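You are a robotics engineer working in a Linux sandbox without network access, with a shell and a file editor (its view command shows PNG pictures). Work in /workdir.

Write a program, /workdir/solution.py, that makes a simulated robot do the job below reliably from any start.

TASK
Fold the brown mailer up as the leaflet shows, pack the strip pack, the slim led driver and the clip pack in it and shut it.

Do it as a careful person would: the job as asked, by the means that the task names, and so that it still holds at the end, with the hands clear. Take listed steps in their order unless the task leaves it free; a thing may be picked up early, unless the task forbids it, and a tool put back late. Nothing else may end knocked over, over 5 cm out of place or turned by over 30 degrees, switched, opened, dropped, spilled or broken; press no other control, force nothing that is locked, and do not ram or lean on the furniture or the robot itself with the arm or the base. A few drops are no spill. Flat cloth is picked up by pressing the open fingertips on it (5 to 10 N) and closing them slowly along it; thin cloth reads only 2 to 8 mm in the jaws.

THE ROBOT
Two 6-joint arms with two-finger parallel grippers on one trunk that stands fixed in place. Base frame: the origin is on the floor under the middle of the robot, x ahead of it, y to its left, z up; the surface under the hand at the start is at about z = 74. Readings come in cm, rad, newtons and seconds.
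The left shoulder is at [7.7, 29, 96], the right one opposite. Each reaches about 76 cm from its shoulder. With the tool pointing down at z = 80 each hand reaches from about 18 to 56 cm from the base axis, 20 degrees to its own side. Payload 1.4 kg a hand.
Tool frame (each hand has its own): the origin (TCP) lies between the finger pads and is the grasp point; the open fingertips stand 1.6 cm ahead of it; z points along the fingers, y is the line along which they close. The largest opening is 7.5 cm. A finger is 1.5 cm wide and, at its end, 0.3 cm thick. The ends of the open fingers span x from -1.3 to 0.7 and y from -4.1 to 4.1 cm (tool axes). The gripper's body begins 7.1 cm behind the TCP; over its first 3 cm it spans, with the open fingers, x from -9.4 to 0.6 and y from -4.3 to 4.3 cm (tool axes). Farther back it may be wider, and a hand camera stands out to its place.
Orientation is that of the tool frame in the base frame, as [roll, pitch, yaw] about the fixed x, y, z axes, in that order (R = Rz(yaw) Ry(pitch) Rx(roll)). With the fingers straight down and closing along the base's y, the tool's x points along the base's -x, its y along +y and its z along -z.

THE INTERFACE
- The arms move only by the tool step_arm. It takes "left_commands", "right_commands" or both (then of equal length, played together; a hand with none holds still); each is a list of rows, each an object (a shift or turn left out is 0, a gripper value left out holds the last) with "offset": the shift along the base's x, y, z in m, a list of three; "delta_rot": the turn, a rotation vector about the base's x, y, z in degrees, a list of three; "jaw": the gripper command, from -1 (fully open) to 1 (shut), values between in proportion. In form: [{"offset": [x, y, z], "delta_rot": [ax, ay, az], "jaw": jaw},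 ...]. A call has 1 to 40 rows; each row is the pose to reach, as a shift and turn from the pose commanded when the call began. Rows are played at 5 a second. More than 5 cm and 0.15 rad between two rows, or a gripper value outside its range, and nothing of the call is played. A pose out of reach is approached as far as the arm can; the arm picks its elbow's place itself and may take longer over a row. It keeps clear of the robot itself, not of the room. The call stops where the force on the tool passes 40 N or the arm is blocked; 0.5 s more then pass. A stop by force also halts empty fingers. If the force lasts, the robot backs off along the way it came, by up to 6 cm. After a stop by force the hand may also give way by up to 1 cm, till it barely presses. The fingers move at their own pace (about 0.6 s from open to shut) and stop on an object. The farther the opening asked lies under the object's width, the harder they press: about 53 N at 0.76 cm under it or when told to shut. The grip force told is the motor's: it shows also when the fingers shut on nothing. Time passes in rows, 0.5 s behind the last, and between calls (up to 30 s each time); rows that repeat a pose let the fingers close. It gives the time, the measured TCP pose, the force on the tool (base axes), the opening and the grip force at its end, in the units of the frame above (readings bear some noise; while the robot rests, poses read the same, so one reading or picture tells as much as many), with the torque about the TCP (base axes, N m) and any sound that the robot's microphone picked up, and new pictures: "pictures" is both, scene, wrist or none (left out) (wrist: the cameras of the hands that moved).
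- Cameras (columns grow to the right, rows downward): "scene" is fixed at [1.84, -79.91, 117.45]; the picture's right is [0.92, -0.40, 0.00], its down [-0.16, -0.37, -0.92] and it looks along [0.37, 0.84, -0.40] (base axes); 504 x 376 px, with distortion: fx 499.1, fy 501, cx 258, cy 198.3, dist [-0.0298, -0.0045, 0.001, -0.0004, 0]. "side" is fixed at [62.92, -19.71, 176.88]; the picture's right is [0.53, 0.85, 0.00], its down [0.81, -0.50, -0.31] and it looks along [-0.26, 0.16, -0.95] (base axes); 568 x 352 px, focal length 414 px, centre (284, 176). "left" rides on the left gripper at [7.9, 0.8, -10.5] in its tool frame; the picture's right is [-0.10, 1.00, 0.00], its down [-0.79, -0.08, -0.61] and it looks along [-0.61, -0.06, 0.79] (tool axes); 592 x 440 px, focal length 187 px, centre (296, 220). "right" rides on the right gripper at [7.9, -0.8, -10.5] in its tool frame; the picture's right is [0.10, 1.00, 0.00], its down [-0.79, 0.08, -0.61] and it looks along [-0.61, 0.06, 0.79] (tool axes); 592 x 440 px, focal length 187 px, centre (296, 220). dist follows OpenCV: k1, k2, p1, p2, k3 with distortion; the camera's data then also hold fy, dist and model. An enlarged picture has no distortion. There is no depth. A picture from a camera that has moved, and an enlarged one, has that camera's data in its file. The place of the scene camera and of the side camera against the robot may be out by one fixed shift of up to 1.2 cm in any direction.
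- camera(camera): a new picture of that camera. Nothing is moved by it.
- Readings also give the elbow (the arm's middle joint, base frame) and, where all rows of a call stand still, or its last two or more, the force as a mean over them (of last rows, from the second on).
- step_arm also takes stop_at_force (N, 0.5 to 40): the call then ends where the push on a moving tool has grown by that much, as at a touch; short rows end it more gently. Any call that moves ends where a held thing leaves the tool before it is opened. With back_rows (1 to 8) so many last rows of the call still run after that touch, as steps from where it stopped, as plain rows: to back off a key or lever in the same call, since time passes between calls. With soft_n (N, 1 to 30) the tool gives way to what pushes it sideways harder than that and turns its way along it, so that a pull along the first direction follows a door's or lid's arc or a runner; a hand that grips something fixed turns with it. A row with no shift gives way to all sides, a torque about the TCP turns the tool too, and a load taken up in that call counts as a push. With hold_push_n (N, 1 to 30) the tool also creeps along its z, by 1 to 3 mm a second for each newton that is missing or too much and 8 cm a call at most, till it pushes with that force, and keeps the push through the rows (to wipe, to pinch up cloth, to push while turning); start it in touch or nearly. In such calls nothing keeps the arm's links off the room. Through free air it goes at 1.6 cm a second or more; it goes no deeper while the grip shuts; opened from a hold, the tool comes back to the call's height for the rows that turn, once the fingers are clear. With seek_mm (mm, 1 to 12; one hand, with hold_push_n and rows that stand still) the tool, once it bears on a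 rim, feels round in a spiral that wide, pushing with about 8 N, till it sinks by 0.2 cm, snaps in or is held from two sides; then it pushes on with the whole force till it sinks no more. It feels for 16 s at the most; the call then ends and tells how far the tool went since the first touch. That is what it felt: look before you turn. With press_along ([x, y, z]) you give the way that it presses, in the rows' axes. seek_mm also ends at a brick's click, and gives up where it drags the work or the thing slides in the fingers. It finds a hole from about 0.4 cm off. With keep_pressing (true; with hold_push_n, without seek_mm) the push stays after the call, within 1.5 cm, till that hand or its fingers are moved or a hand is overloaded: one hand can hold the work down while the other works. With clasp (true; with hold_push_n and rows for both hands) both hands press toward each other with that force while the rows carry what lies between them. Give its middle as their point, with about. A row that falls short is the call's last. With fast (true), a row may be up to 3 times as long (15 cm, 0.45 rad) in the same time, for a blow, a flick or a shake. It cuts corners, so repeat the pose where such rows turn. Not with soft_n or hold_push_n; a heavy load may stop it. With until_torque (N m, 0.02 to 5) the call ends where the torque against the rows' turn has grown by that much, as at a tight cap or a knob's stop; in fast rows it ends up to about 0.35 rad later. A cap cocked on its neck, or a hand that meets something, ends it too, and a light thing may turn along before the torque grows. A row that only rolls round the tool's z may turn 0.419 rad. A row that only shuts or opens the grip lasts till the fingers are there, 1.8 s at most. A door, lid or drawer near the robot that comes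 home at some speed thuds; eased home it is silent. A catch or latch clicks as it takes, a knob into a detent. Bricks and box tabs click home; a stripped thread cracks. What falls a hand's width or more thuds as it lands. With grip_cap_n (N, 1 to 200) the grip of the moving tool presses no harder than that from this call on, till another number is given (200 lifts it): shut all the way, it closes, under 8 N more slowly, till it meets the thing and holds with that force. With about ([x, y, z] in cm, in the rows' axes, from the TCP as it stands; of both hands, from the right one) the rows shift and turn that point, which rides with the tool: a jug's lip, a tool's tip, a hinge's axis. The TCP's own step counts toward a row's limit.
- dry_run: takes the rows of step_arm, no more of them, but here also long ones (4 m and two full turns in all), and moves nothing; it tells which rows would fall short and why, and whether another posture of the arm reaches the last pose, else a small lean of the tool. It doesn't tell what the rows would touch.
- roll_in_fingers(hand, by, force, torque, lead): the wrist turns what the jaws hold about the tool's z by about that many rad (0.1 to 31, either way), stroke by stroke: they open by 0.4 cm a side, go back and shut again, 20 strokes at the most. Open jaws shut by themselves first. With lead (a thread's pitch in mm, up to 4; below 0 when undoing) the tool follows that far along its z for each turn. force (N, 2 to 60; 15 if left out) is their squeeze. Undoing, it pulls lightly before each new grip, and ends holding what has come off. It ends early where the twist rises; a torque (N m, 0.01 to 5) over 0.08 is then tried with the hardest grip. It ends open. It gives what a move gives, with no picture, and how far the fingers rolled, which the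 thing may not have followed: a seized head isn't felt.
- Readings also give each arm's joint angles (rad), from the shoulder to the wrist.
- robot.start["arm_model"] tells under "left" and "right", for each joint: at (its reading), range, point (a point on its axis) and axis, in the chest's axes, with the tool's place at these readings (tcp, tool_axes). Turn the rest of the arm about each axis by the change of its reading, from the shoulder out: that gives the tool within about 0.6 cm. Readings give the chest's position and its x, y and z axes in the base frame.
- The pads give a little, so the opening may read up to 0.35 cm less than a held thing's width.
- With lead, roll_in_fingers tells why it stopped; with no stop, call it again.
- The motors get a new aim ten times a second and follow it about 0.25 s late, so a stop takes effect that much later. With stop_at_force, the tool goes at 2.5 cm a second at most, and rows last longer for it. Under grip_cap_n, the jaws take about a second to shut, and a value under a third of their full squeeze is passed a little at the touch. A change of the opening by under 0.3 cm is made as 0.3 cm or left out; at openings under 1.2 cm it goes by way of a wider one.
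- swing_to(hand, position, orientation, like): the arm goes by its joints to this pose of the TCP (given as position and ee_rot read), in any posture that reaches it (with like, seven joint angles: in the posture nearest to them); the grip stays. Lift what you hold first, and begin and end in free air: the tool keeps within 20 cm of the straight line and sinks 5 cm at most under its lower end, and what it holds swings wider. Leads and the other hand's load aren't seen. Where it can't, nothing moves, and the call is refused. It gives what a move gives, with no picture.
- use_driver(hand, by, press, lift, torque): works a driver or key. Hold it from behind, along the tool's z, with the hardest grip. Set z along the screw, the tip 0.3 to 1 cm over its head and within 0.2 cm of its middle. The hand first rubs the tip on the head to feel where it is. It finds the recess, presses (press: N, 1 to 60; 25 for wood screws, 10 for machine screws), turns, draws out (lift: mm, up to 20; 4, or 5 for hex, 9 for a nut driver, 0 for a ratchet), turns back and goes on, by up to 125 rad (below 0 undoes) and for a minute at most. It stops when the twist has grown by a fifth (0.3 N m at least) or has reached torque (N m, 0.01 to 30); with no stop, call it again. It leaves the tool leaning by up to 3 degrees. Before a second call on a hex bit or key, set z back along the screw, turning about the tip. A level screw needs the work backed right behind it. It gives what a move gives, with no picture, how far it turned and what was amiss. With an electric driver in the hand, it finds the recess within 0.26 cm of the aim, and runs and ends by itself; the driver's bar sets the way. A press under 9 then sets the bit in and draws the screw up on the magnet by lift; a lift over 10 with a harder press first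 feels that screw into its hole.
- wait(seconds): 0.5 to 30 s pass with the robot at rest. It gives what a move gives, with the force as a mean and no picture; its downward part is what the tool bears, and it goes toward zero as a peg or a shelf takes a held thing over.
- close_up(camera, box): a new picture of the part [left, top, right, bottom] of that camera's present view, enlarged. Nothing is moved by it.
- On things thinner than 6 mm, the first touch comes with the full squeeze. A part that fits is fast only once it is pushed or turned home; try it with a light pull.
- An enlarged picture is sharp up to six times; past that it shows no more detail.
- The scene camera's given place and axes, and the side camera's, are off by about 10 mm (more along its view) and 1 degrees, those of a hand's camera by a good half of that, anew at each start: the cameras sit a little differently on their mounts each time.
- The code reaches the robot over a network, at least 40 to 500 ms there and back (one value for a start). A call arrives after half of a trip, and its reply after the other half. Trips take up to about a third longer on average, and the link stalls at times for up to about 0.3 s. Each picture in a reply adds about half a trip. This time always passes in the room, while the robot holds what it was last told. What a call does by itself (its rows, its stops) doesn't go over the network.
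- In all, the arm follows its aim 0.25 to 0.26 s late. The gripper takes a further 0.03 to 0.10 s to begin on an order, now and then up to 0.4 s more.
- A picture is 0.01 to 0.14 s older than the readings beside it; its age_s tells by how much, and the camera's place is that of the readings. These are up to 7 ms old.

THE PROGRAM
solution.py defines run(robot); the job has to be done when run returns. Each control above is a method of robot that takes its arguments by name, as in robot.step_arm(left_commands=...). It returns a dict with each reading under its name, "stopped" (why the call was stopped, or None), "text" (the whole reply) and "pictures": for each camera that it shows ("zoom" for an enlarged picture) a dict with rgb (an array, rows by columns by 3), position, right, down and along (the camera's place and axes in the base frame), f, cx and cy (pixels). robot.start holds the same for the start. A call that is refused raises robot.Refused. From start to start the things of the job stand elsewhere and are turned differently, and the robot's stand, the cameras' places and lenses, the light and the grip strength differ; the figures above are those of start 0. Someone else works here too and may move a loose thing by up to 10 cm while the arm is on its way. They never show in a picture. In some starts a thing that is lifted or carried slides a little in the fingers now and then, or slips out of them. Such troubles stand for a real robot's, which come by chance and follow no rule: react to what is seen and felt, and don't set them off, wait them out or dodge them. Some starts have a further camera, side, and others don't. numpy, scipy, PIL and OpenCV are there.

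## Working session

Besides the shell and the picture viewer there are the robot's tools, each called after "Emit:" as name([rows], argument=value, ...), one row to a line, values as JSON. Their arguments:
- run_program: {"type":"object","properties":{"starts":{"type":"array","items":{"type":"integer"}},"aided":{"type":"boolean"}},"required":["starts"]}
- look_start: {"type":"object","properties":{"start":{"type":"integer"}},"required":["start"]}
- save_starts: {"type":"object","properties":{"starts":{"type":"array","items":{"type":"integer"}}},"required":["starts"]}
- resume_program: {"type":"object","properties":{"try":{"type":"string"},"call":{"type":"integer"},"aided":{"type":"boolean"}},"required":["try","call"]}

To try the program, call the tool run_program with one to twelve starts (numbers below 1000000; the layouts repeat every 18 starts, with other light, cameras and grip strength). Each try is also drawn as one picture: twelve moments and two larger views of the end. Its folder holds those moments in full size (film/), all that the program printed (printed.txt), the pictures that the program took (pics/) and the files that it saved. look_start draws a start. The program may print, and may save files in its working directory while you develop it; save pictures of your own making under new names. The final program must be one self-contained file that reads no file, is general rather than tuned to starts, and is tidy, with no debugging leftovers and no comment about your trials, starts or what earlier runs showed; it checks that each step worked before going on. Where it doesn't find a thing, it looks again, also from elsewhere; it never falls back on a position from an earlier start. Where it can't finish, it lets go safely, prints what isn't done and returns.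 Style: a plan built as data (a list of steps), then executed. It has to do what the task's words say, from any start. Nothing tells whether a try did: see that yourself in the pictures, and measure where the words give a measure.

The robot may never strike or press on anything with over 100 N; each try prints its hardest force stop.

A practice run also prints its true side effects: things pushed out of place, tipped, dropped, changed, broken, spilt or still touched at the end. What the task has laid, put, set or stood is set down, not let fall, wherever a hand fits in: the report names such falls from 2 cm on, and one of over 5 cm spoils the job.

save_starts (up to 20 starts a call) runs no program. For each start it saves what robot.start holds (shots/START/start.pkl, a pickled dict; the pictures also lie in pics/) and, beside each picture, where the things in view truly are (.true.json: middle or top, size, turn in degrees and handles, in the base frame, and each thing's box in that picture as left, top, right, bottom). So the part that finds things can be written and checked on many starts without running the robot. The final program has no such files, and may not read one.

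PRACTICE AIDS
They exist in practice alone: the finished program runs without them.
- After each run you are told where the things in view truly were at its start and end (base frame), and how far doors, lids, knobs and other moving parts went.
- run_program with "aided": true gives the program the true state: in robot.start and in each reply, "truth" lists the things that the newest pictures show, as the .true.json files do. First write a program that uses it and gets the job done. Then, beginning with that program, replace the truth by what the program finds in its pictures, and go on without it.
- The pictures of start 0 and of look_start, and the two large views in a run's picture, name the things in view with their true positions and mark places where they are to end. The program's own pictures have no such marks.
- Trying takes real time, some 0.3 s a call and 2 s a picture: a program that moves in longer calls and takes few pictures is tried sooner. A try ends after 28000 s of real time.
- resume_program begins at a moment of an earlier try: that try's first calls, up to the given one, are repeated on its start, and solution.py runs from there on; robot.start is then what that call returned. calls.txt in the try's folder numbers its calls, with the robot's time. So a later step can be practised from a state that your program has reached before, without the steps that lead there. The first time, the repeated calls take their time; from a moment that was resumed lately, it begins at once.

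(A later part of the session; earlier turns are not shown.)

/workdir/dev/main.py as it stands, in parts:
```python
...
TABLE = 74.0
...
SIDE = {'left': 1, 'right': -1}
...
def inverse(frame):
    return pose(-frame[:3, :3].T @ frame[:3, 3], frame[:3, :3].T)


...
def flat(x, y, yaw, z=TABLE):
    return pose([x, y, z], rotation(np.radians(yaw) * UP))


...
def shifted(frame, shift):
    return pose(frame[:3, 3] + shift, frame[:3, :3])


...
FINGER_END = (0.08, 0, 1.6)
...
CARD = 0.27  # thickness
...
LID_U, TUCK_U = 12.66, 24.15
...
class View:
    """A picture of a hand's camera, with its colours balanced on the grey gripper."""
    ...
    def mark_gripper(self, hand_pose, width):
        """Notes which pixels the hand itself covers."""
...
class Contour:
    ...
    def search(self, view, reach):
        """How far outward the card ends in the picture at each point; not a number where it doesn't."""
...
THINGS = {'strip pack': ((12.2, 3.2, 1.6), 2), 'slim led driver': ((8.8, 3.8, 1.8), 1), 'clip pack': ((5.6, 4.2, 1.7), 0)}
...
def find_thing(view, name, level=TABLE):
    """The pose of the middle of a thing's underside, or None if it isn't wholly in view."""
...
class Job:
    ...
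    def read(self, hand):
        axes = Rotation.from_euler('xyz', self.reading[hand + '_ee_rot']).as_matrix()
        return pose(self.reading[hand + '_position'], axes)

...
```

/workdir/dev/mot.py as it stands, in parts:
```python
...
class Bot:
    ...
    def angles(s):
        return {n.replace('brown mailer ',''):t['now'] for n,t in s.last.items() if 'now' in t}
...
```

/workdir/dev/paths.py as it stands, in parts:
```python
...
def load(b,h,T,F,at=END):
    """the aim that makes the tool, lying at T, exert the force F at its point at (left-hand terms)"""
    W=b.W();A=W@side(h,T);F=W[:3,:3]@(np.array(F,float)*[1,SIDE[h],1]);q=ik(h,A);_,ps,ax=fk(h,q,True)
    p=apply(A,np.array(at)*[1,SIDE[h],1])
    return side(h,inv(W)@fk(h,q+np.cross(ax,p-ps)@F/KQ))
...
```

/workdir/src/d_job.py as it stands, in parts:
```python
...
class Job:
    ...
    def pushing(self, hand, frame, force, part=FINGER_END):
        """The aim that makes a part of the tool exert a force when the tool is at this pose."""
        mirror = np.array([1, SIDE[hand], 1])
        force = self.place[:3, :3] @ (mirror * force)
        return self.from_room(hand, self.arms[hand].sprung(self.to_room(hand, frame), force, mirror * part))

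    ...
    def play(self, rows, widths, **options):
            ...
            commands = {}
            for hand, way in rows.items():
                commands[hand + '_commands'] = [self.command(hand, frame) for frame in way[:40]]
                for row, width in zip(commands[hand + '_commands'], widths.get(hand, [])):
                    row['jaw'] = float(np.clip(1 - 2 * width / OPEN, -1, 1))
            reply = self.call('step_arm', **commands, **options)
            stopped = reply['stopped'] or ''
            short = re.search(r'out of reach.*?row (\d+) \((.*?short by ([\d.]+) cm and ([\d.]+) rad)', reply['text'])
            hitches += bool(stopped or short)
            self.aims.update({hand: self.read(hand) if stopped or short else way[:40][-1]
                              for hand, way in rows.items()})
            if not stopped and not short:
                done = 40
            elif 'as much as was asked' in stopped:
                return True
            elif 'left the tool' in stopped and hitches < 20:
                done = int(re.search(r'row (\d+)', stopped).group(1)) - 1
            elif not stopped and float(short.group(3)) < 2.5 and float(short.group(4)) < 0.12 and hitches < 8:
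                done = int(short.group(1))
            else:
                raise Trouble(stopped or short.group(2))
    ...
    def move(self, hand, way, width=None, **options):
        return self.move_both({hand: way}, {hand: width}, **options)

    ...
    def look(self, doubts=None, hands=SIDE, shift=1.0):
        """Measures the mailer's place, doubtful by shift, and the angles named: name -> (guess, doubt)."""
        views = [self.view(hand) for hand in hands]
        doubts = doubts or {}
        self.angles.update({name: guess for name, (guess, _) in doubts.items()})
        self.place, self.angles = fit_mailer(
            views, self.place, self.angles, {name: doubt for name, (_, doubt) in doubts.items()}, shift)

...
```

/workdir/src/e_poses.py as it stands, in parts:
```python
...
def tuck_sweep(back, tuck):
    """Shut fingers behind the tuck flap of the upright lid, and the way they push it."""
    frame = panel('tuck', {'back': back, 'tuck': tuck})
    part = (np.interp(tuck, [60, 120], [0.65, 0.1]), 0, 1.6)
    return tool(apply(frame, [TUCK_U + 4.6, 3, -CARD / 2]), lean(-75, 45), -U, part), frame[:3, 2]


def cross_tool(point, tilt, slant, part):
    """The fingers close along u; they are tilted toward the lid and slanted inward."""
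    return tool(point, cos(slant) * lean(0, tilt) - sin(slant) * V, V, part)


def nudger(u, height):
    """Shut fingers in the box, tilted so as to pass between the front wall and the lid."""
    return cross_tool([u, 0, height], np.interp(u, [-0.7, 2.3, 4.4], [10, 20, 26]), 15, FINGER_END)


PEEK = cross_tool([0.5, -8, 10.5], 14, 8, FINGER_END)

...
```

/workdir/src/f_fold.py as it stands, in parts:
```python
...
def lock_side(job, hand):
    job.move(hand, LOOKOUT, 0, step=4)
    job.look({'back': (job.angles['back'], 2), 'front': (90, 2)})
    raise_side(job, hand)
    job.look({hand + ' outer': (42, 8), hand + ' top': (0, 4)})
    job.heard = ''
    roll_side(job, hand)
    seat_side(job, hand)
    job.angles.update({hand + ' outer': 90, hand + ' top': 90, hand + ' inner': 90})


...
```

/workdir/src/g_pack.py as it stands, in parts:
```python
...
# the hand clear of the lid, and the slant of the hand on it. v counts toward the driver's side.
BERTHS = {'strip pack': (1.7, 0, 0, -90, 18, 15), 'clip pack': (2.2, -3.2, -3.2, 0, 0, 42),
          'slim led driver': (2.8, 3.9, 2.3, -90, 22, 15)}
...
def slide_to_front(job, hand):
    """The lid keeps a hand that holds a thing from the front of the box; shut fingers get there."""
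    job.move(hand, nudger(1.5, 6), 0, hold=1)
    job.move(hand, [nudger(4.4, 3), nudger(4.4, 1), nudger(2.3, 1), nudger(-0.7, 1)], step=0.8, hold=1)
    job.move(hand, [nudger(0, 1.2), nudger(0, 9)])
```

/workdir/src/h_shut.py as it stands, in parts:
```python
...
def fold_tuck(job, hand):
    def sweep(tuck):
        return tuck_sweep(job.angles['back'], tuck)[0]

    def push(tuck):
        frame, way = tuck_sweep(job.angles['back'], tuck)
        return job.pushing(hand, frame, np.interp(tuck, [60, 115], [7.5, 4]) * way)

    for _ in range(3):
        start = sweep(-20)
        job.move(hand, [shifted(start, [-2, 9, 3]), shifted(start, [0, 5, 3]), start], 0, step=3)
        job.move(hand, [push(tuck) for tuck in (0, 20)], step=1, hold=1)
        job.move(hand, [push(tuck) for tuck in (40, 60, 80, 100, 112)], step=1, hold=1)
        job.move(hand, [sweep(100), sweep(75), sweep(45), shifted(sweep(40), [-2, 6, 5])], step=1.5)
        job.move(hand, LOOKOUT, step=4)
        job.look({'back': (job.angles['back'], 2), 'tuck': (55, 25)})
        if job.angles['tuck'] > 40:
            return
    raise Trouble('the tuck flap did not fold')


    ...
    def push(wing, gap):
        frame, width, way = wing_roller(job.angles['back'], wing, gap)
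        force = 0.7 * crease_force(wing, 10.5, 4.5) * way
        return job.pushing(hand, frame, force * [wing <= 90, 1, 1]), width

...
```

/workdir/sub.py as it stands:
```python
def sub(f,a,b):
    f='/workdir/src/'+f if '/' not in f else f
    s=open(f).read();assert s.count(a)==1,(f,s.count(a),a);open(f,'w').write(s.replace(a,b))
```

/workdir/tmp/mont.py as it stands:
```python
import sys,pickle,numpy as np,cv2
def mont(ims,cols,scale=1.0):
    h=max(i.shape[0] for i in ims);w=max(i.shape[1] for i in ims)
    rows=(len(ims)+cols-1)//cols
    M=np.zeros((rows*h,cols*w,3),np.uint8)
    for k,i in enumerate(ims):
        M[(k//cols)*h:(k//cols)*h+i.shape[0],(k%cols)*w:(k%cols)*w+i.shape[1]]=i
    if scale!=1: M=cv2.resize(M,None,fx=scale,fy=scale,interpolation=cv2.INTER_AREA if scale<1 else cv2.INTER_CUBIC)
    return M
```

```bash
cd /workdir && ./L 230 | sed 's/lag\[[-0. 1]*\] //g' | grep -v "pick:\|pack:14[01].* F\[[^]]*\] w[0-9.]* $"
```

```text
/workdir/runs/078_start2/
resumed 426.4_33.85_15.56_96.8_34.46_-16.5_97.35.pkl off [0.00 0.00 0.01 0.00 -0.03 0.02 0.01]
#239 438s pack:1423 R[-0.3 35.7 3.3] lag[0.5 0.3 -0.2] F[2 -0 -2] w3.13 st[42.0 -35.8 77.6 -178.0 1.0]
#240 443s pack:1424 R[-0.5 -0.3 9.3] lag[0.5 0.2 0.1] F[-3 3 0] w3.13 st[40.7 0.2 83.7 -87.0 18.0]
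#242 447s pack:1427 R[2.0 -0.0 1.4] lag[0.4 0.4 0.1] F[-1 1 1] w3.13 st[43.1 0.0 75.6 -88.0 18.0]
#243 448s pack:1428/release:1352 R[2.0 -0.1 1.3] lag[0.4 0.3 0.0] F[-2 2 1] w4.12 st[43.3 0.0 75.1 -88.0 0.0]
#244 450s pack:1428/release:1353 R[-0.5 -0.2 9.2] lag[0.5 0.2 -0.1] F[4 -3 -1] w4.12 
#245 451s slide_to_front:1443 R[2.0 0.4 6.1] lag[0.5 0.4 0.1] F[-3 3 1] w0.00 
#246 455s slide_to_front:1444 R[0.1 0.3 1.2] lag[0.8 0.3 0.2] F[-3 2 1] w0.00 box[-0.3 0.1 0.2] st[39.5 -0.1 75.1 -90.0 0.0]
#247 457s slide_to_front:1445 R[0.4 0.3 8.8] lag[0.4 0.3 -0.2] F[0 -0 -2] w0.00 box[-0.3 0.1 0.2] 
#248 459s pack:1431 R[1.0 -7.8 10.6] lag[0.5 0.2 0.1] F[-5 6 -2] w6.04 box[-0.3 0.1 0.2] 
#250 463s pack:1433 R[-6.5 23.4 21.0] lag[0.5 0.4 -0.0] F[3 1 1] w6.04 box[-0.3 0.1 0.1] 
  LOOK pack:1434 0.2s err[-0.16 0.05 0.14] back 89/89 
=== call 253, 465 s: pack the clip pack
#259 476s pack:1423 L[8.8 34.5 3.6] lag[-0.1 -0.1 -0.2] F[1 1 -4] w4.19 cl[48.6 34.9 77.6 179.0 0.0]
#260 481s pack:1424 L[-0.3 -3.3 9.1] F[1 -2 -0] w4.15 cl[40.5 -3.2 82.9 -178.0 0.0]
#262 484s pack:1427 L[2.8 -3.4 2.0] lag[0.6 -0.2 0.9] F[-1 1 8] w4.12 st[39.9 -0.2 75.6 -90.0 19.0] cl[43.6 -3.1 76.0 -179.0 19.0]
#263 486s pack:1428/release:1352 L[2.4 -3.2 1.3] lag[0.2 -0.0 0.2] F[-1 1 2] w5.12 st[39.5 -0.2 75.1 -90.0 0.0]
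#264 488s pack:1428/release:1353 L[-0.3 -3.3 8.9] lag[0.0 -0.1 -0.2] F[1 0 -2] w5.12 
#265 492s pack:1431 L[0.6 -8.0 10.6] F[-4 5 0] w6.04 
#267 496s pack:1433 L[-6.9 23.0 20.9] F[3 0 2] w6.04 
  LOOK pack:1434 0.2s err[-0.10 0.06 0.46] back 89/89 
=== call 270, 498 s: pack the slim led driver
#276 511s pack:1423 L[1.1 39.9 3.4] F[1 0 -3] w3.78 sl[41.5 39.9 77.7 -89.0 0.0]
#277 519s pack:1424 L[0.0 3.9 9.5] F[-3 3 1] w3.78 sl[41.1 3.8 83.7 91.0 22.0]
#279 522s pack:1427 L[2.6 2.4 1.7] F[-2 3 1] w3.78 sl[44.0 2.7 75.8 92.0 23.0] cl[43.8 -3.8 76.0 -178.0 18.0]
#280 524s pack:1428/release:1352 L[2.9 2.3 1.8] lag[0.3 0.0 0.2] F[-2 2 2] w4.77 back=89 sl[44.2 2.8 75.2 93.0 0.0]
#281 525s pack:1428/release:1353 L[0.2 3.9 9.5] F[4 -3 -1] w4.77 
#282 527s pack:1431 L[0.6 -8.2 10.5] lag[0.1 -0.2 -0.0] F[-4 5 -1] w5.98 
#284 532s pack:1433 L[-6.9 23.1 20.9] F[4 0 0] w5.98 
  LOOK pack:1434 0.2s err[-0.17 0.08 0.14] back 89/89 
=== call 287, 534 s: hold the lid
#288 535s hold_lid:1451 L[-7.2 15.0 21.0] lag[-0.2 -0.0 -0.0] F[1 -0 2] w5.98 R[-6.7 15.2 21.0] lag[0.3 0.2 -0.0] F[-2 -1 -1] w6.04 
  LOOK hold_lid:1453 0.2s err[-0.12 0.12 0.16] back 89/89 lid -1/-1 
#291 540s hold_lid:1455 L[6.0 14.7 20.9] F[-5 -1 -0] w4.96 
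#292 542s hold_lid:1456 L[6.1 6.7 15.2] lag[-0.0 0.0 0.3] F[-2 0 0] w4.96 
#293 544s hold_lid:1457/grip:680 L[6.1 6.7 15.1] lag[-0.1 0.0 0.2] F[-1 1 2] w0.22 lid=1
=== call 294, 545 s: fold the tuck flap
#295 548s fold_tuck:1473 R[8.8 3.3 23.0] lag[0.3 0.2 0.3] F[-1 1 1] w0.00 
#296 550s fold_tuck:1474 R[4.6 3.4 22.5] lag[1.8 0.2 0.2] F[7 1 2] w0.00 box[-0.2 0.1 -2.7] lid=3 tuck=12 st[39.2 -0.1 75.1 -91.0 0.0] sl[44.2 2.6 75.2 90.0 0.0] cl[43.5 -3.9 75.9 180.0 17.0]
#297 553s fold_tuck:1475 R[4.9 3.4 17.4] lag[2.6 -0.2 1.3] F[3 2 6] w0.00 box[-0.3 0.3 -5.3] back=91 Lwing=3 st[38.9 -0.3 75.1 -92.0 0.0]
#298 556s fold_tuck:1476 R[2.5 9.4 26.9] lag[0.5 0.3 -0.2] F[0 -0 -3] w0.00 box[-0.2 -0.1 -1.4] front=89 Lwing=1 lid=0 tuck=-0 st[38.9 -0.9 75.1 -87.0 0.0] sl[43.9 2.2 75.2 93.0 0.0] cl[43.6 -4.4 75.2 -177.0 0.0]
#299 558s fold_tuck:1477 R[-6.6 15.1 21.1] lag[0.4 0.1 0.1] F[3 -0 1] w0.00 
  LOOK fold_tuck:1478 0.2s err[-0.12 -0.18 0.07] back 91/91 tuck -2/-0 
#302 561s fold_tuck:1473 R[8.0 3.3 23.0] lag[0.3 0.3 0.3] F[4 -0 1] w0.00 
#303 563s fold_tuck:1474 R[4.0 3.4 22.5] lag[2.0 0.1 0.3] F[2 1 -1] w0.00 box[-0.5 0.0 -2.5] lid=3 tuck=13 st[38.6 -0.6 75.1 -90.0 0.0] cl[43.1 -4.3 75.2 -180.0 0.0]
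#304 566s fold_tuck:1475 R[4.8 3.2 17.8] lag[3.0 -0.4 1.8] F[4 2 10] w0.00 box[-0.6 0.2 -3.7] Lwing=3 tuck=20 sl[43.7 2.3 75.2 90.0 0.0] cl[43.0 -4.3 75.1 180.0 0.0]
#305 569s fold_tuck:1476 R[1.7 9.4 26.9] lag[0.6 0.3 -0.1] F[0 1 -2] w0.00 box[-0.3 -0.2 -0.2] Lwing=1 lid=0 tuck=7 st[38.7 -1.1 75.1 -87.0 0.0] sl[43.7 2.1 75.2 93.0 0.0] cl[43.3 -4.6 75.2 -177.0 0.0]
#306 570s fold_tuck:1477 R[-6.7 15.2 21.1] lag[0.3 0.2 0.1] F[3 -0 1] w0.00 
  LOOK fold_tuck:1478 0.2s err[-0.04 -0.15 0.01] back 91/90 tuck 7/7 
#309 574s fold_tuck:1473 R[8.0 3.3 23.0] lag[0.3 0.2 0.2] F[0 -0 1] w0.00 
#310 576s fold_tuck:1474 R[3.8 3.4 22.5] lag[1.8 0.1 0.3] F[6 0 3] w0.00 box[-0.3 0.1 -2.2] lid=2 tuck=21 st[38.4 -0.8 75.1 -89.0 0.0] cl[42.9 -4.4 75.1 -179.0 0.0]
#311 578s fold_tuck:1475 R[2.2 3.5 16.9] lag[0.5 -0.1 1.0] F[-1 2 8] w0.00 tuck=111 cl[43.2 -4.4 75.2 -178.0 0.0]
#312 582s fold_tuck:1476 R[1.7 9.4 26.9] lag[0.5 0.3 -0.1] F[-1 -1 -2] w0.00 lid=1 tuck=57 st[38.8 -1.0 75.1 -87.0 0.0]
#313 583s fold_tuck:1477 R[-6.6 15.1 21.1] lag[0.4 0.1 0.1] F[3 -0 0] w0.00 cl[43.5 -4.5 75.1 -177.0 0.0]
  LOOK fold_tuck:1478 0.2s err[0.04 -0.15 0.09] back 91/90 tuck 56/57 
=== call 316, 585 s: fold the wings
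#317 590s fold_wing:1492 R[7.8 13.2 13.3] lag[0.4 0.3 0.0] F[2 0 -1] w0.00 
#318 593s fold_wing:1495 R[4.2 8.8 13.3] lag[0.5 0.4 -0.4] F[2 2 -2] w5.30 Rwing=89
#319 596s fold_wing:1495 R[5.7 4.5 13.5] lag[0.5 0.3 0.1] F[-4 1 1] w1.21 Rwing=167 sl[43.9 2.4 75.2 94.0 0.0]
#320 597s fold_wing:1496/grip:680 R[5.8 4.5 13.5] lag[0.5 0.3 0.3] F[-3 1 1] w0.74 Rwing=172
#321 598s fold_wings:1510/let_go:689 L[5.8 6.7 15.2] F[1 -0 -0] w4.00 
#322 600s fold_wings:1510/let_go:690 L[5.7 13.9 20.4] lag[-0.0 0.0 -0.2] F[-1 0 -1] w4.00 cl[43.5 -4.2 75.1 -177.0 0.0]
#323 602s fold_wing:1492 L[7.4 12.8 13.2] F[1 1 1] w0.00 st[38.9 -0.7 75.1 -87.0 0.0]
#324 606s fold_wing:1495 L[3.8 8.6 13.2] lag[0.1 0.2 -0.4] F[-0 2 -1] w5.08 box[-0.4 0.2 1.1] Lwing=98 st[38.5 -0.7 75.1 -85.0 0.0] sl[43.5 2.6 75.2 95.0 0.0] cl[43.2 -4.1 75.2 -176.0 0.0]
#325 609s fold_wing:1495 L[5.1 4.3 13.3] F[-3 1 0] w1.24 Lwing=169 sl[43.8 2.6 75.2 93.0 0.0]
#326 610s fold_wing:1496/grip:680 L[5.2 4.3 13.3] F[-1 1 0] w0.84 Lwing=172
#327 613s leave_wing:1503 R[4.6 15.7 16.0] lag[0.5 0.3 -0.1] F[-3 -1 -1] w5.21 Rwing=103 st[38.8 -0.8 75.1 -86.0 0.0] cl[43.5 -4.2 75.1 -176.0 0.0]
#328 616s leave_wing:1503 L[4.1 15.5 15.9] lag[-0.0 0.1 -0.2] F[5 1 -1] w5.18 Lwing=101
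#329 620s fold_wings:1514 L[-7.1 15.0 21.0] F[2 1 0] w5.18 R[-6.7 15.2 21.0] lag[0.3 0.2 0.0] F[3 0 2] w5.21 
  LOOK fold_wings:1515 0.2s err[0.13 0.10 0.27] back 91/90 lid -1/0 tuck 55/56 Lwing 101/101 Rwing 103/103 
=== call 332, 622 s: shut the lid
#333 626s shut_lid:1522 L[6.6 1.5 3.9] F[5 -0 -2] w0.00 lid=-1
#334 630s shut_lid:1525 R[6.2 -2.7 21.7] lag[0.4 0.3 0.2] F[-4 2 -0] w4.62 
#335 634s shut_lid:1526 R[-1.5 -2.9 13.8] lag[0.3 0.1 0.4] F[-0 0 3] w5.70 lid=38 tuck=86
#336 636s shut_lid:1532 L[6.6 1.5 3.9] F[4 -1 -3] w0.00 R[-2.3 -2.7 12.3] lag[-0.1 0.3 0.0] F[-0 -0 2] w5.12 lid=45 tuck=93
#337 638s shut_lid:1532 L[6.7 1.5 3.9] lag[0.1 -0.1 -0.2] F[4 -1 -2] w0.00 R[-2.4 -2.8 11.1] lag[-0.3 0.5 -0.2] F[-2 1 3] w4.59 lid=52 tuck=102
#338 639s shut_lid:1532 L[6.7 1.5 4.0] lag[0.1 -0.0 -0.2] F[5 -2 -3] w0.00 R[-2.5 -2.7 10.4] lag[-0.5 0.7 -0.4] F[-1 -2 3] w4.31 lid=57 tuck=107
#339 640s shut_lid:1532 L[6.7 1.5 4.0] lag[0.2 -0.0 -0.2] F[6 0 -3] w0.00 R[-2.5 -2.8 9.6] lag[-0.4 0.8 -0.5] F[-0 -1 2] w4.37 lid=61 tuck=112
#340 642s shut_lid:1532 L[6.7 1.5 4.0] lag[0.3 0.0 -0.3] F[5 -0 -2] w0.00 R[-2.5 -2.9 8.8] lag[-0.2 0.7 -0.5] F[-1 -0 2] w4.74 lid=65
#341 648s shut_lid:1537 R[-4.3 -3.1 6.5] lag[1.2 -0.1 0.4] F[0 -0 4] w7.44 lid=91 tuck=89
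#342 651s shut_lid:1539 R[-4.9 -2.6 12.9] lag[0.4 0.4 -0.2] F[0 -1 -2] w7.44 
#343 653s shut_lid:1540 L[8.1 9.4 11.9] lag[-0.1 -0.0 -0.4] F[-0 -0 -2] w0.00 
#344 656s shut_lid:1541 L[-6.9 15.0 21.0] F[4 1 0] w0.00 R[-6.5 15.3 21.0] lag[0.5 0.3 -0.0] F[0 1 0] w7.44 
  LOOK shut_lid:1542 0.2s err[0.15 0.09 0.21] lid 145/91 tuck 90/89 FIXED lid 
=== call 347, 658 s: withdraw
#348 659s withdraw:1548 L[-7.0 20.1 23.8] lag[0.0 0.1 -0.2] F[1 -1 -2] w7.50 R[-6.6 20.3 24.0] lag[0.4 0.3 -0.0] F[-4 -1 -1] w7.44 
=== call 349, 661 s: END
final {'Rfe': 90, 'Router': 90, 'Rtop': 86, 'Rinner': 93, 'front': 89, 'Rbe': 90, 'back': 91, 'Lfe': 90, 'Rwing': 103, 'Louter': 90, 'Ltop': 93, 'Lbe': 90, 'Linner': 86, 'Lwing': 100, 'lid': 91, 'tuck': 89, 'base': 0}
```

```bash
cd /workdir && cat > dev/vw.py <<'E'
"""offline views: load(run) -> list of dicts with 'view'; looks(run)"""
import sys,pickle,glob;sys.path.insert(0,'/workdir/dev');sys.path.insert(0,'/workdir/tmp')
import numpy as np,cv2
from main import *
from mont import mont
def stream(f):
    out=[]
    try:
        with open(f,'rb') as h:
            while True: out.append(pickle.load(h))
    except (EOFError,FileNotFoundError): return out
def rundir(r): return sorted(glob.glob('/workdir/runs/%03d_*'%r))[0] if isinstance(r,int) else r
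def mk(d):
    p=dict(d['picture']);p['rgb']=cv2.imdecode(p['rgb'],1);v=View(p);v.raw=p['rgb'];v.pose=d['pose'];v.mark_gripper(d['hand_pose'],d['width']);return v
def views(r): return stream(rundir(r)+'/views.pkl')
def looks(r):
    V={d['n']:d for d in views(r)};L=stream(rundir(r)+'/looks.pkl')
    for l in L: l['raw']=[V[n] for n in l['n']];l['run']=rundir(r).split('/')[-1]
    return L
def show(ims,cols=3,scale=1,f='/workdir/tmp/a.png'): cv2.imwrite(f,mont([np.ascontiguousarray(i[...,::-1]) for i in ims],cols,scale))
def thing_truth(d,n):
    t=d['truth'][n];return d['gauge']@flat(*t['centre'][:2],t['yaw'],t['centre'][2]-THINGS[n][0][2]/2)
E
cat > tmp/t2.py <<'E'
import sys;sys.path.insert(0,'/workdir/dev')
from vw import *
D=[d for d in views(78) if d['n'] in(241,249,261,266,278,283)]
for d in D:
    v=mk(d)
    for n in THINGS:
        p=find_thing(v,n,TABLE+CARD)
        print(d['n'],n,None if p is None else np.round((inverse(thing_truth(d,n))@p)[:3,3],2))
show([mk(d).raw[40:340,96:496] for d in D[0::2]+D[1::2]],3,1)
E
python3 tmp/t2.py
```

```text
241 strip pack None
241 slim led driver None
241 clip pack None
249 strip pack None
249 slim led driver None
249 clip pack None
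261 strip pack None
261 slim led driver None
261 clip pack None
266 strip pack None
266 slim led driver None
266 clip pack None
278 strip pack None
278 slim led driver None
278 clip pack None
283 strip pack None
283 slim led driver None
283 clip pack [-0.12  0.55 -0.78]
```

View /workdir/tmp/a.png

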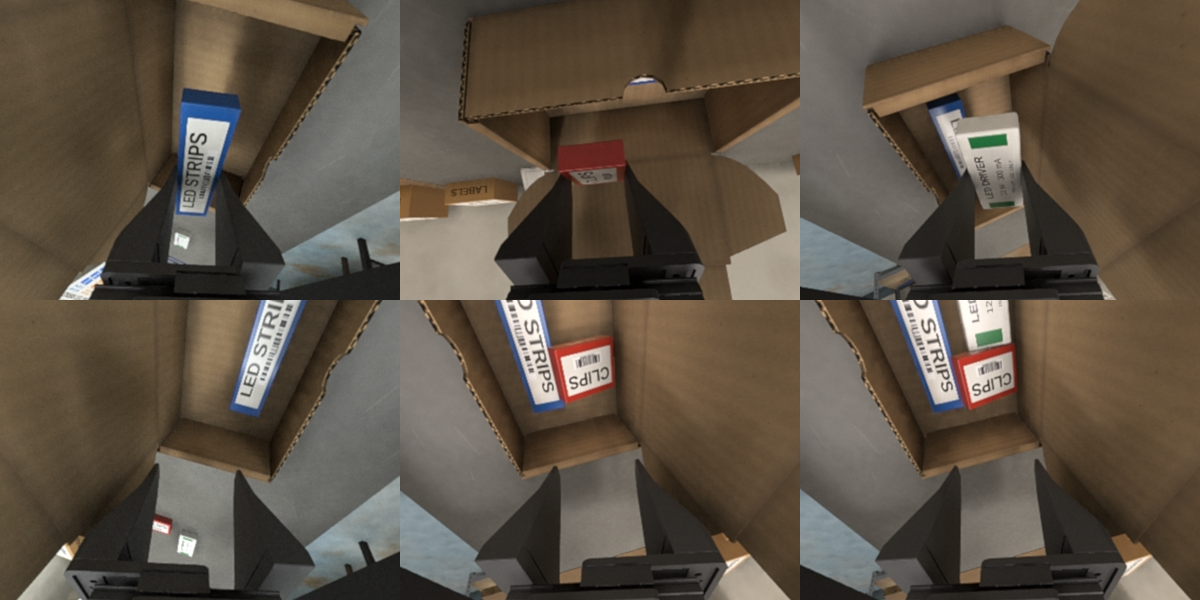

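```bash
cd /workdir && python3 - <<'E'
from sub import sub
sub('d_job.py','''            hitches += bool(stopped or short)
            self.aims.update''','''            hitches += bool(stopped or short)
            if 'now the measured one' in stopped:
                count = len(next(iter(rows.values())))
                rows = {hand: rows.get(hand, [self.aims[hand]] * count) for hand in SIDE}
            self.aims.update''')
sub('h_shut.py',"""    def push(tuck):
        frame, way = tuck_sweep(job.angles['back'], tuck)
        return job.pushing(hand, frame, np.interp(tuck, [60, 115], [7.5, 4]) * way)
""","""    def push(tuck, force):
        frame, way = tuck_sweep(job.angles['back'], tuck)
        return job.pushing(hand, frame, force * way)
""")
sub('h_shut.py',"""        job.move(hand, [push(tuck) for tuck in (0, 20)], step=1, hold=1)
        job.move(hand, [push(tuck) for tuck in (40, 60, 80, 100, 112)], step=1, hold=1)
""","""        job.move(hand, [push(0, 5), push(15, 10), push(25, 13)], step=0.7, hold=2)
        job.move(hand, [push(45, 11), push(65, 9), push(85, 7), push(100, 5), push(112, 4)], step=0.8, hold=1)
""")
sub('e_poses.py',"[TUCK_U + 4.6, 3, -CARD / 2]","[TUCK_U + 4.6, 0, -CARD / 2]")
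sub('e_poses.py',"np.interp(u, [-0.7, 2.3, 4.4], [10, 20, 26])","np.interp(u, [-1.1, 1, 2.3, 4.4], [9, 15, 20, 26])")
sub('e_poses.py',"PEEK = cross_tool([0.5, -8, 10.5], 14, 8, FINGER_END)","PEEK = cross_tool([0, -4, 10], 12, 0, FINGER_END)")
sub('g_pack.py',"nudger(2.3, 1), nudger(-0.7, 1)]","nudger(2.3, 1), nudger(1, 1.1), nudger(-1.1, 1)]")
sub('g_pack.py',"'clip pack': (2.2,","'clip pack': (2.4,")
sub('h_shut.py',"shifted(start, [-2, 9, 3]), shifted(start, [0, 5, 3])","shifted(start, [-2, 12, 3]), shifted(start, [0, 6, 3])")
sub('h_shut.py',"shifted(sweep(40), [-2, 6, 5])","shifted(sweep(40), [-2, 9, 5])")
sub('f_fold.py',"""    job.look({hand + ' outer': (42, 8), hand + ' top': (0, 4)})
""","""    job.angles.update({hand + ' top': 10, hand + ' inner': 9})
    job.look({hand + ' outer': (36, 5)})
""")
sub('f_fold.py',"""    job.look({'back': (job.angles['back'], 2), 'front': (90, 2)})
    raise_side""","""    job.angles['front'] = 88
    job.look({'back': (job.angles['back'], 2)})
    raise_side""")
E
python3 build.py fix=1; python3 dev/mock2.py 2 0 1 | cut -c1-200
```

```text
layout 2 [36.  6. -7.] ('right', 0, 22)
   set_aside:1406 put strip [ 40. -35.]
   slide_to_front:1449 right near strip pack 0.0
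   slide_to_front:1450 right near strip pack 0.0
layout 0 [ 34.  -2. -21.] ('right', 0, 22)
   set_aside:1406 put strip [ 40. -39.]
   set_aside:1406 put clip  [38. 45.]
   slide_to_front:1449 right near strip pack 0.0
   slide_to_front:1450 right near strip pack 0.0
layout 1 [ 30. -14. -14.] ('right', 0, 22)
   set_aside:1406 put strip [ 46. -51.]
   set_aside:1406 put slim  [40. 35.]
   set_aside:1406 put clip  [40. 43.]
   slide_to_front:1449 right near strip pack 0.0
   slide_to_front:1450 right near strip pack 0.0
```

Emit:
run_program(starts=[0,1,14], aided=true)

```text
start 0: the program ran to its end; ended at 617 s after 351 calls; force stops 0; side effects: none; picture: runs/079_start0/film.png
truly, at the start (base frame, cm): brown mailer middle [33.6, -1.9, 74.1], turned -111.0 degrees; strip pack middle [27.7, -34.5, 74.8], turned 35.0 degrees; brown mailer inside top [34.0, -2.0, 74.3], turned -111.0 degrees; slim led driver middle [47.9, 38.7, 74.9], turned -11.0 degrees; clip pack middle [51.9, 13.1, 74.8], turned -64.0 degrees; brown mailer left front ear middle [29.3, 12.7, 74.1], turned to -0.0 degrees (shut 90.0, open 0.0); brown mailer left outer wall middle [38.3, 10.5, 74.1], turned to -0.0 degrees (shut 90.0, open 0.0); brown mailer left wall top middle [39.6, 13.9, 74.1], turned to 0.0 degrees (shut 90.0, open 0.0); brown mailer left inner wall middle [40.8, 17.3, 74.1], turned to 0.0 degrees (shut 90.0, open 0.0); brown mailer right front ear middle [20.8, -10.0, 74.1], turned to -0.0 degrees (shut 90.0, open 0.0); brown mailer right outer wall middle [28.9, -14.2, 74.1], turned to -0.0 degrees (shut 90.0, open 0.0); brown mailer front wall middle [25.0, 1.4, 74.1], turned to 0.0 degrees (shut 90.0, open 0.0); brown mailer right wall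 top middle [27.6, -17.7, 74.1], turned to 0.0 degrees (shut 90.0, open 0.0); brown mailer left back ear middle [46.4, 6.2, 74.1], turned to 0.0 degrees (shut 90.0, open 0.0); brown mailer right inner wall middle [26.3, -21.1, 74.1], turned to 0.0 degrees (shut 90.0, open 0.0); brown mailer right back ear middle [37.8, -16.4, 74.1], turned to 0.0 degrees (shut 90.0, open 0.0)
truly, at the end (base frame, cm): brown mailer middle [39.9, 0.1, 74.1], turned -91.0 degrees; strip pack middle [37.4, 0.2, 75.1], turned 86.0 degrees; brown mailer inside top [40.3, 0.1, 74.3], turned -91.0 degrees; slim led driver middle [42.7, 2.5, 75.2], turned -91.0 degrees; clip pack middle [42.2, -4.2, 75.1], turned -1.0 degrees; brown mailer left wall top middle [40.0, 9.6, 80.9], turned to 80.7 degrees (shut 90.0, open 0.0); brown mailer right wall top middle [39.8, -9.4, 80.8], turned to 92.3 degrees (shut 90.0, open 0.0); brown mailer left front ear middle [36.7, 9.7, 77.4], turned to 89.5 degrees (shut 90.0, open 0.0); brown mailer right front ear middle [36.5, -9.4, 77.4], turned to 89.5 degrees (shut 90.0, open 0.0); brown mailer left outer wall middle [40.0, 10.0, 77.5], turned to 89.7 degrees (shut 90.0, open 0.0); brown mailer right outer wall middle [39.8, -9.8, 77.5], turned to 89.6 degrees (shut 90.0, open 0.0); brown mailer left inner wall middle [40.0, 9.2, 77.7], turned to 98.6 degrees (shut 90.0, open 0.0); brown mailer left lid wing middle [40.1, 8.4, 78.2], turned to 99.1 degrees (shut 90.0, open 0.0); brown mailer right lid wing middle [39.9, -8.0, 78.2], turned to 102.9 degrees (shut 90.0, open 0.0); brown mailer right inner wall middle [39.8, -9.0, 77.5], turned to 87.0 degrees (shut 90.0, open 0.0); brown mailer left back ear middle [43.2, 9.6, 77.3], turned to 89.5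 degrees (shut 90.0, open 0.0)
truly, parts that move: brown mailer left front ear turns from 90 (shut) to 0 (open) degrees: -0 at the start, -0 to 172 on the way, 89.5 at the end; brown mailer left outer wall turns from 90 (shut) to 0 (open) degrees: -0 at the start, -0 to 90.4 on the way, 89.7 at the end; brown mailer left wall top turns from 90 (shut) to 0 (open) degrees: 0 at the start, 0 to 99.1 on the way, 80.7 at the end; brown mailer left inner wall turns from 90 (shut) to 0 (open) degrees: 0 at the start, 0 to 102.8 on the way, 98.6 at the end; brown mailer right front ear turns from 90 (shut) to 0 (open) degrees: -0 at the start, -0 to 172 on the way, 89.5 at the end; brown mailer right outer wall turns from 90 (shut) to 0 (open) degrees: -0 at the start, -0.1 to 90.4 on the way, 89.6 at the end; brown mailer front wall turns from 90 (shut) to 0 (open) degrees: 0 at the start, 0 to 91.9 on the way, 89.2 at the end; brown mailer right wall top turns from 90 (shut) to 0 (open) degrees: 0 at the start, 0 to 99.4 on the way, 92.3 at the end

start 1: the program ran to its end; ended at 46 s after 38 calls; force stops 0; side effects: none; picture: runs/079_start1/film.png
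truly, at the start (base frame, cm): brown mailer middle [30.1, -14.0, 74.1], turned -104.0 degrees; strip pack middle [37.5, -46.3, 74.8], turned 55.0 degrees; brown mailer inside top [30.5, -14.1, 74.3], turned -104.0 degrees; slim led driver middle [35.8, 26.4, 74.9], turned -6.0 degrees; clip pack middle [61.2, 10.2, 74.8], turned 31.0 degrees; brown mailer left front ear middle [24.1, -0.1, 74.1], turned to -0.0 degrees (shut 90.0, open 0.0); brown mailer left outer wall middle [33.2, -1.2, 74.1], turned to -0.0 degrees (shut 90.0, open 0.0); brown mailer left wall top middle [34.1, 2.4, 74.1], turned to 0.0 degrees (shut 90.0, open 0.0); brown mailer left inner wall middle [35.0, 5.9, 74.1], turned to 0.0 degrees (shut 90.0, open 0.0); brown mailer front wall middle [21.2, -11.8, 74.1], turned to 0.0 degrees (shut 90.0, open 0.0); brown mailer left back ear middle [41.8, -4.4, 74.1], turned to 0.0 degrees (shut 90.0, open 0.0); brown mailer right outer wall middle [27.0, -26.8, 74.1], turned to -0.0 degrees (shut 90.0, open 0.0); brown mailer right front ear middle [18.4, -23.7, 74.1], turned to -0.0 degrees (shut 90.0, open 0.0); brown mailer back wall middle [39.1, -16.2, 74.1], turned to -0.0 degrees (shut 90.0, open 0.0); brown mailer right wall top middle [26.1, -30.4, 74.1], turned to 0.0 degrees (shut 90.0, open 0.0); brown mailer right back ear middle [36.1, -28.0, 74.1], turned to 0.0 degrees (shut 90.0, open 0.0)
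truly, at the end (base frame, cm): brown mailer middle [30.1, -14.0, 74.1], turned -104.0 degrees; strip pack middle [37.5, -46.3, 74.8], turned 55.0 degrees; brown mailer inside top [30.5, -14.1, 74.3], turned -104.0 degrees; slim led driver middle [35.8, 26.4, 74.9], turned -6.0 degrees; clip pack middle [61.2, 10.2, 74.8], turned 31.0 degrees; brown mailer right lid wing middle [45.3, -29.2, 74.1], turned to 0.0 degrees (shut 90.0, open 0.0); brown mailer right back ear middle [36.1, -28.0, 74.1], turned to 0.0 degrees (shut 90.0, open 0.0); brown mailer right inner wall middle [25.3, -34.0, 74.1], turned to 0.0 degrees (shut 90.0, open 0.0); brown mailer right wall top middle [26.1, -30.4, 74.1], turned to 0.0 degrees (shut 90.0, open 0.0); brown mailer right outer wall middle [27.0, -26.8, 74.1], turned to -0.0 degrees (shut 90.0, open 0.0); brown mailer lid middle [48.0, -18.4, 74.1], turned to -0.0 degrees (shut 90.0, open 0.0); brown mailer tuck flap middle [56.4, -20.4, 74.1], turned to -0.0 degrees (shut 90.0, open 0.0); brown mailer back wall middle [39.1, -16.2, 74.1], turned to -0.0 degrees (shut 90.0, open 0.0); brown mailer left inner wall middle [35.0, 5.9, 74.1], turned to 0.0 degrees (shut 90.0, open 0.0); blue test lead middle [40.7, 55.7, 74.3]; brown mailer left wall top middle [34.1, 2.4, 74.1], turned to 0.0 degrees (shut 90.0, open 0.0)
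truly, parts that move: brown mailer left front ear turns from 90 (shut) to 0 (open) degrees: -0 at the start, -0 to -0 on the way, -0 at the end; brown mailer left outer wall turns from 90 (shut) to 0 (open) degrees: -0 at the start, -0 to -0 on the way, -0 at the end; brown mailer left wall top turns from 90 (shut) to 0 (open) degrees: 0 at the start, 0 to 0 on the way, 0 at the end; brown mailer left inner wall turns from 90 (shut) to 0 (open) degrees: 0 at the start, 0 to 0 on the way, 0 at the end; brown mailer front wall turns from 90 (shut) to 0 (open) degrees: 0 at the start, 0 to 0 on the way, 0 at the end; brown mailer left back ear turns from 90 (shut) to 0 (open) degrees: 0 at the start, 0 to 0 on the way, 0 at the end; brown mailer right outer wall turns from 90 (shut) to 0 (open) degrees: -0 at the start, -0 to -0 on the way, -0 at the end; brown mailer right front ear turns from 90 (shut) to 0 (open) degrees: -0 at the start, -0 to -0 on the way, -0 at the end
STOPPED set the strip pack aside Trouble('there is no room to set the strip pack aside')

start 14: the program ran to its end; ended at 622 s after 369 calls; force stops 0; side effects: none; picture: runs/079_start14/film.png
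truly, at the start (base frame, cm): brown mailer middle [27.1, -4.2, 74.1], turned -122.0 degrees; strip pack middle [50.0, -34.3, 74.8], turned 107.0 degrees; brown mailer inside top [27.5, -4.4, 74.3], turned -122.0 degrees; slim led driver middle [42.5, 33.1, 74.9], turned 119.0 degrees; clip pack middle [54.2, 13.9, 74.8], turned -51.0 degrees; brown mailer back wall middle [35.0, -9.1, 74.1], turned to -0.0 degrees (shut 90.0, open 0.0); brown mailer left inner wall middle [37.9, 13.2, 74.1], turned to 0.0 degrees (shut 90.0, open 0.0); brown mailer right back ear middle [28.5, -19.3, 74.1], turned to 0.0 degrees (shut 90.0, open 0.0); brown mailer left wall top middle [36.0, 10.1, 74.1], turned to 0.0 degrees (shut 90.0, open 0.0); brown mailer left outer wall middle [34.1, 7.0, 74.1], turned to -0.0 degrees (shut 90.0, open 0.0); brown mailer lid middle [42.7, -13.9, 74.1], turned to -0.0 degrees (shut 90.0, open 0.0); brown mailer left front ear middle [25.8, 10.9, 74.1], turned to -0.0 degrees (shut 90.0, open 0.0); brown mailer right outer wall middle [20.2, -15.4, 74.1], turned to -0.0 degrees (shut 90.0, open 0.0); brown mailer right lid wing middle [36.9, -23.4, 74.1], turned to 0.0 degrees (shut 90.0, open 0.0); brown mailer right wall top middle [18.2, -18.6, 74.1], turned to 0.0 degrees (shut 90.0, open 0.0); brown mailer left back ear middle [41.3, 1.3, 74.1], turned to 0.0 degrees (shut 90.0, open 0.0)
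truly, at the end (base frame, cm): brown mailer middle [39.3, 1.1, 74.1], turned -93.0 degrees; strip pack middle [36.2, 1.0, 75.1], turned -97.0 degrees; brown mailer inside top [39.7, 1.0, 74.3], turned -93.0 degrees; slim led driver middle [41.7, 3.4, 75.2], turned 85.0 degrees; clip pack middle [41.5, -3.3, 75.1], turned -4.0 degrees; brown mailer right wall top middle [38.8, -8.4, 80.9], turned to 78.0 degrees (shut 90.0, open 0.0); brown mailer left wall top middle [39.7, 10.6, 80.9], turned to 83.8 degrees (shut 90.0, open 0.0); brown mailer right front ear middle [35.4, -8.3, 77.5], turned to 89.5 degrees (shut 90.0, open 0.0); brown mailer left front ear middle [36.2, 10.7, 77.5], turned to 89.5 degrees (shut 90.0, open 0.0); brown mailer right outer wall middle [38.8, -8.8, 77.5], turned to 89.7 degrees (shut 90.0, open 0.0); brown mailer left outer wall middle [39.7, 10.9, 77.5], turned to 89.6 degrees (shut 90.0, open 0.0); brown mailer right inner wall middle [38.9, -8.1, 77.7], turned to 101.2 degrees (shut 90.0, open 0.0); brown mailer left inner wall middle [39.7, 10.2, 77.6], turned to 95.6 degrees (shut 90.0, open 0.0); brown mailer left lid wing middle [39.7, 9.3, 78.2], turned to 100.9 degrees (shut 90.0, open 0.0); brown mailer right back ear middle [42.0, -8.6, 77.3], turned to 89.5 degrees (shut 90.0, open 0.0); brown mailer left back ear middle [42.9, 10.4, 77.3], turned to 89.5 degrees (shut 90.0, open 0.0)
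truly, parts that move: brown mailer back wall turns from 90 (shut) to 0 (open) degrees: -0 at the start, -0.2 to 160.7 on the way, 91.1 at the end; brown mailer left inner wall turns from 90 (shut) to 0 (open) degrees: 0 at the start, 0 to 108.3 on the way, 95.6 at the end; brown mailer right back ear turns from 90 (shut) to 0 (open) degrees: 0 at the start, -77.4 to 171.9 on the way, 89.5 at the end; brown mailer left wall top turns from 90 (shut) to 0 (open) degrees: 0 at the start, 0 to 89.1 on the way, 83.8 at the end; brown mailer left outer wall turns from 90 (shut) to 0 (open) degrees: -0 at the start, -0.1 to 90.4 on the way, 89.6 at the end; brown mailer lid turns from 90 (shut) to 0 (open) degrees: -0 at the start, -1.6 to 91 on the way, 91 at the end; brown mailer left front ear turns from 90 (shut) to 0 (open) degrees: -0 at the start, -0 to 172 on the way, 89.5 at the end; brown mailer right outer wall turns from 90 (shut) to 0 (open) degrees: -0 at the start, -0.3 to 90.4 on the way, 89.7 at the end
```

```bash
cd /workdir && cat > S <<'E'
#!/bin/bash
# short summary of the newest N runs (or of run numbers given after N)
if [ $# -gt 1 ]; then shift; ds=$(for r in "$@"; do ls -d /workdir/runs/$(printf %03d $r)_*/; done); else ds=$(ls -d /workdir/runs/*/ | tail -${1:-1}); fi
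for d in $ds; do echo "## $d"; python3 - "$d" <<'P'
import sys,re
L=open(sys.argv[1]+'log.txt').read().split('\n');steps=[];last=None
for l in L:
    m=re.match(r'=== call (\d+), (\d+) s: (.*)',l)
    if m:
        if last: steps.append('%s@%s/%d'%(''.join(w[:3] for w in last[2].split() if w!='the'),last[0],int(m[2])-int(last[1])))
        last=m.groups()
    elif re.search('STOPPED|CRASH|FIXED|gauge|^final|NOTE',l) or '!!' in l and not re.search('click, click|as much as was asked|left the tool',l): print(l[:210])
print(' '.join(steps),'| last',last)
P
done
E
chmod +x S; ./S 3
```

```text
## /workdir/runs/079_start0/
gauge [-0.34 -0.09 0.09] blank [33.6 -1.9 -20.9]
  LOOK raise_back_wall:1048 0.2s err[-0.16 -0.08 0.23] back 92/89 base 1/2 Rbe 20/30 FIXED back FIXED Rbe 
  LOOK shut_lid:1547 0.2s err[0.06 0.04 0.35] lid 145/91 tuck 96/88 FIXED lid FIXED tuck 
final {'Lfe': 90, 'Louter': 90, 'Ltop': 81, 'Linner': 99, 'Rfe': 90, 'Router': 90, 'front': 89, 'Rtop': 92, 'Lbe': 90, 'Rinner': 87, 'Rbe': 90, 'back': 91, 'Rwing': 103, 'lid': 91, 'tuck': 88, 'Lwing': 99, 'bas
finthi@25/17 setstrpacasi@40/24 setslileddriasi@53/1 setclipacasi@54/44 briblanea@79/1 raibacwal@80/75 crebacwal@118/15 raifrowal@124/42 cenmai@146/6 folrigear@153/26 chahan@163/16 follefear@173/27 holbotwal@183/18 locrigsid@195/34 holrigsid@216/7 loclefsid@222/30 letgoofbox@243/6 pacstrpac@249/37 pacclipac@269/32 pacslileddri@286/29 hollid@303/10 foltucfla@310/16 folwin@318/35 shulid@334/34 wit@349/2 | last ('351', '617', 'END')
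## /workdir/runs/079_start1/
gauge [0.25 -0.31 -0.54] blank [30.1 -14.0 -13.6]
STOPPED set the strip pack aside Trouble('there is no room to set the strip pack aside')
final {'Lfe': 0, 'Louter': 0, 'Ltop': 0, 'Linner': 0, 'front': 0, 'Lbe': 0, 'Router': 0, 'Rfe': 0, 'back': 0, 'Rtop': 0, 'Rbe': 0, 'lid': 0, 'Rwing': 0, 'Lwing': 0, 'Rinner': 0, 'tuck': 0, 'base': 0}
finthi@25/10 | last ('36', '44', 'set the strip pack aside')
## /workdir/runs/079_start14/
gauge [-0.27 -0.50 -0.50] blank [27.1 -4.2 -31.7]
  LOOK take_back_ear:999 0.2s err[-0.13 -0.14 0.18] Rbe 12/33 FIXED Rbe 
  LOOK raise_back_wall:1036 0.2s err[-0.46 0.12 -0.39] back 70/69 base 2/1 Rbe 40/36 FIXED place 
  LOOK raise_back_wall:1048 0.2s err[-0.20 -0.05 0.34] back 91/88 base 1/3 Rbe 20/33 FIXED back FIXED Rbe 
  LOOK fold_ears:1134 0.2s err[-0.02 -0.17 -0.11] back 66/66 front 89/89 Rbe 94/90 Rfe 97/91 FIXED Rfe 
  LOOK let_go_of_box:1251 0.2s err[-0.04 -0.03 -0.20] back 89/89 front 90/83 FIXED front 
   !! #332 step_arm ['right hand out of reach, approached as far as the arm can: row 7 (row 7: joint 6 at its end (1 is at the shoulder); short by 0.6 cm and 0.0 rad)']
   !! #333 step_arm ['right hand out of reach, approached as far as the arm can: row 1 (row 1: joint 6 at its end (1 is at the shoulder); short by 0.6 cm and 0.017 rad)']
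   !! #334 step_arm ['right hand out of reach, approached as far as the arm can: row 1 (row 1: joint 6 at its end (1 is at the shoulder); short by 0.5 cm and 0.017 rad)']
   !! #335 step_arm ['right hand out of reach, approached as far as the arm can: row 1 (row 1: joint 6 at its end (1 is at the shoulder); short by 0.5 cm and 0.017 rad)']
   !! #336 step_arm ['right hand out of reach, approached as far as the arm can: row 1 (row 1: joint 6 at its end (1 is at the shoulder); short by 0.3 cm and 0.017 rad)']
   !! #337 step_arm ['right hand out of reach, approached as far as the arm can: row 1 (row 1: joint 6 at its end (1 is at the shoulder); short by 0.4 cm and 0.035 rad)']
   !! #338 step_arm ['right hand out of reach, approached as far as the arm can: row 1 (row 1: joint 6 at its end (1 is at the shoulder); short by 0.4 cm and 0.035 rad)']
   !! #345 step_arm ['right hand out of reach, approached as far as the arm can: row 1 (row 1: joint 6 at its end (1 is at the shoulder); short by 0.3 cm and 0.035 rad)']
   !! #346 step_arm ['right hand out of reach, approached as far as the arm can: row 1 (row 1: joint 6 at its end (1 is at the shoulder); short by 0.3 cm and 0.017 rad)']
  LOOK shut_lid:1547 0.3s err[0.18 0.01 -0.12] lid 148/91 tuck 90/89 FIXED lid 
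final {'back': 91, 'Linner': 96, 'Rbe': 90, 'Ltop': 84, 'Louter': 90, 'lid': 91, 'Lfe': 90, 'Router': 90, 'Rwing': 103, 'Rtop': 78, 'Lbe': 90, 'tuck': 89, 'Lwing': 101, 'Rinner': 101, 'front': 86, 'Rfe': 90, 'b
finthi@25/10 setstrpacasi@36/23 setslileddriasi@49/23 setclipacasi@62/25 briblanea@77/54 raibacwal@106/42 crebacwal@130/15 raifrowal@136/39 cenmai@157/6 folrigear@164/26 chahan@174/15 follefear@184/26 holbotwal@194/18 locrigsid@206/32 holrigsid@227/7 loclefsid@233/30 letgoofbox@254/6 pacstrpac@260/36 pacclipac@280/29 pacslileddri@297/28 hollid@314/10 foltucfla@321/15 folwin@329/41 shulid@352/33 wit@367/2 | last ('369', '622', 'END')
```

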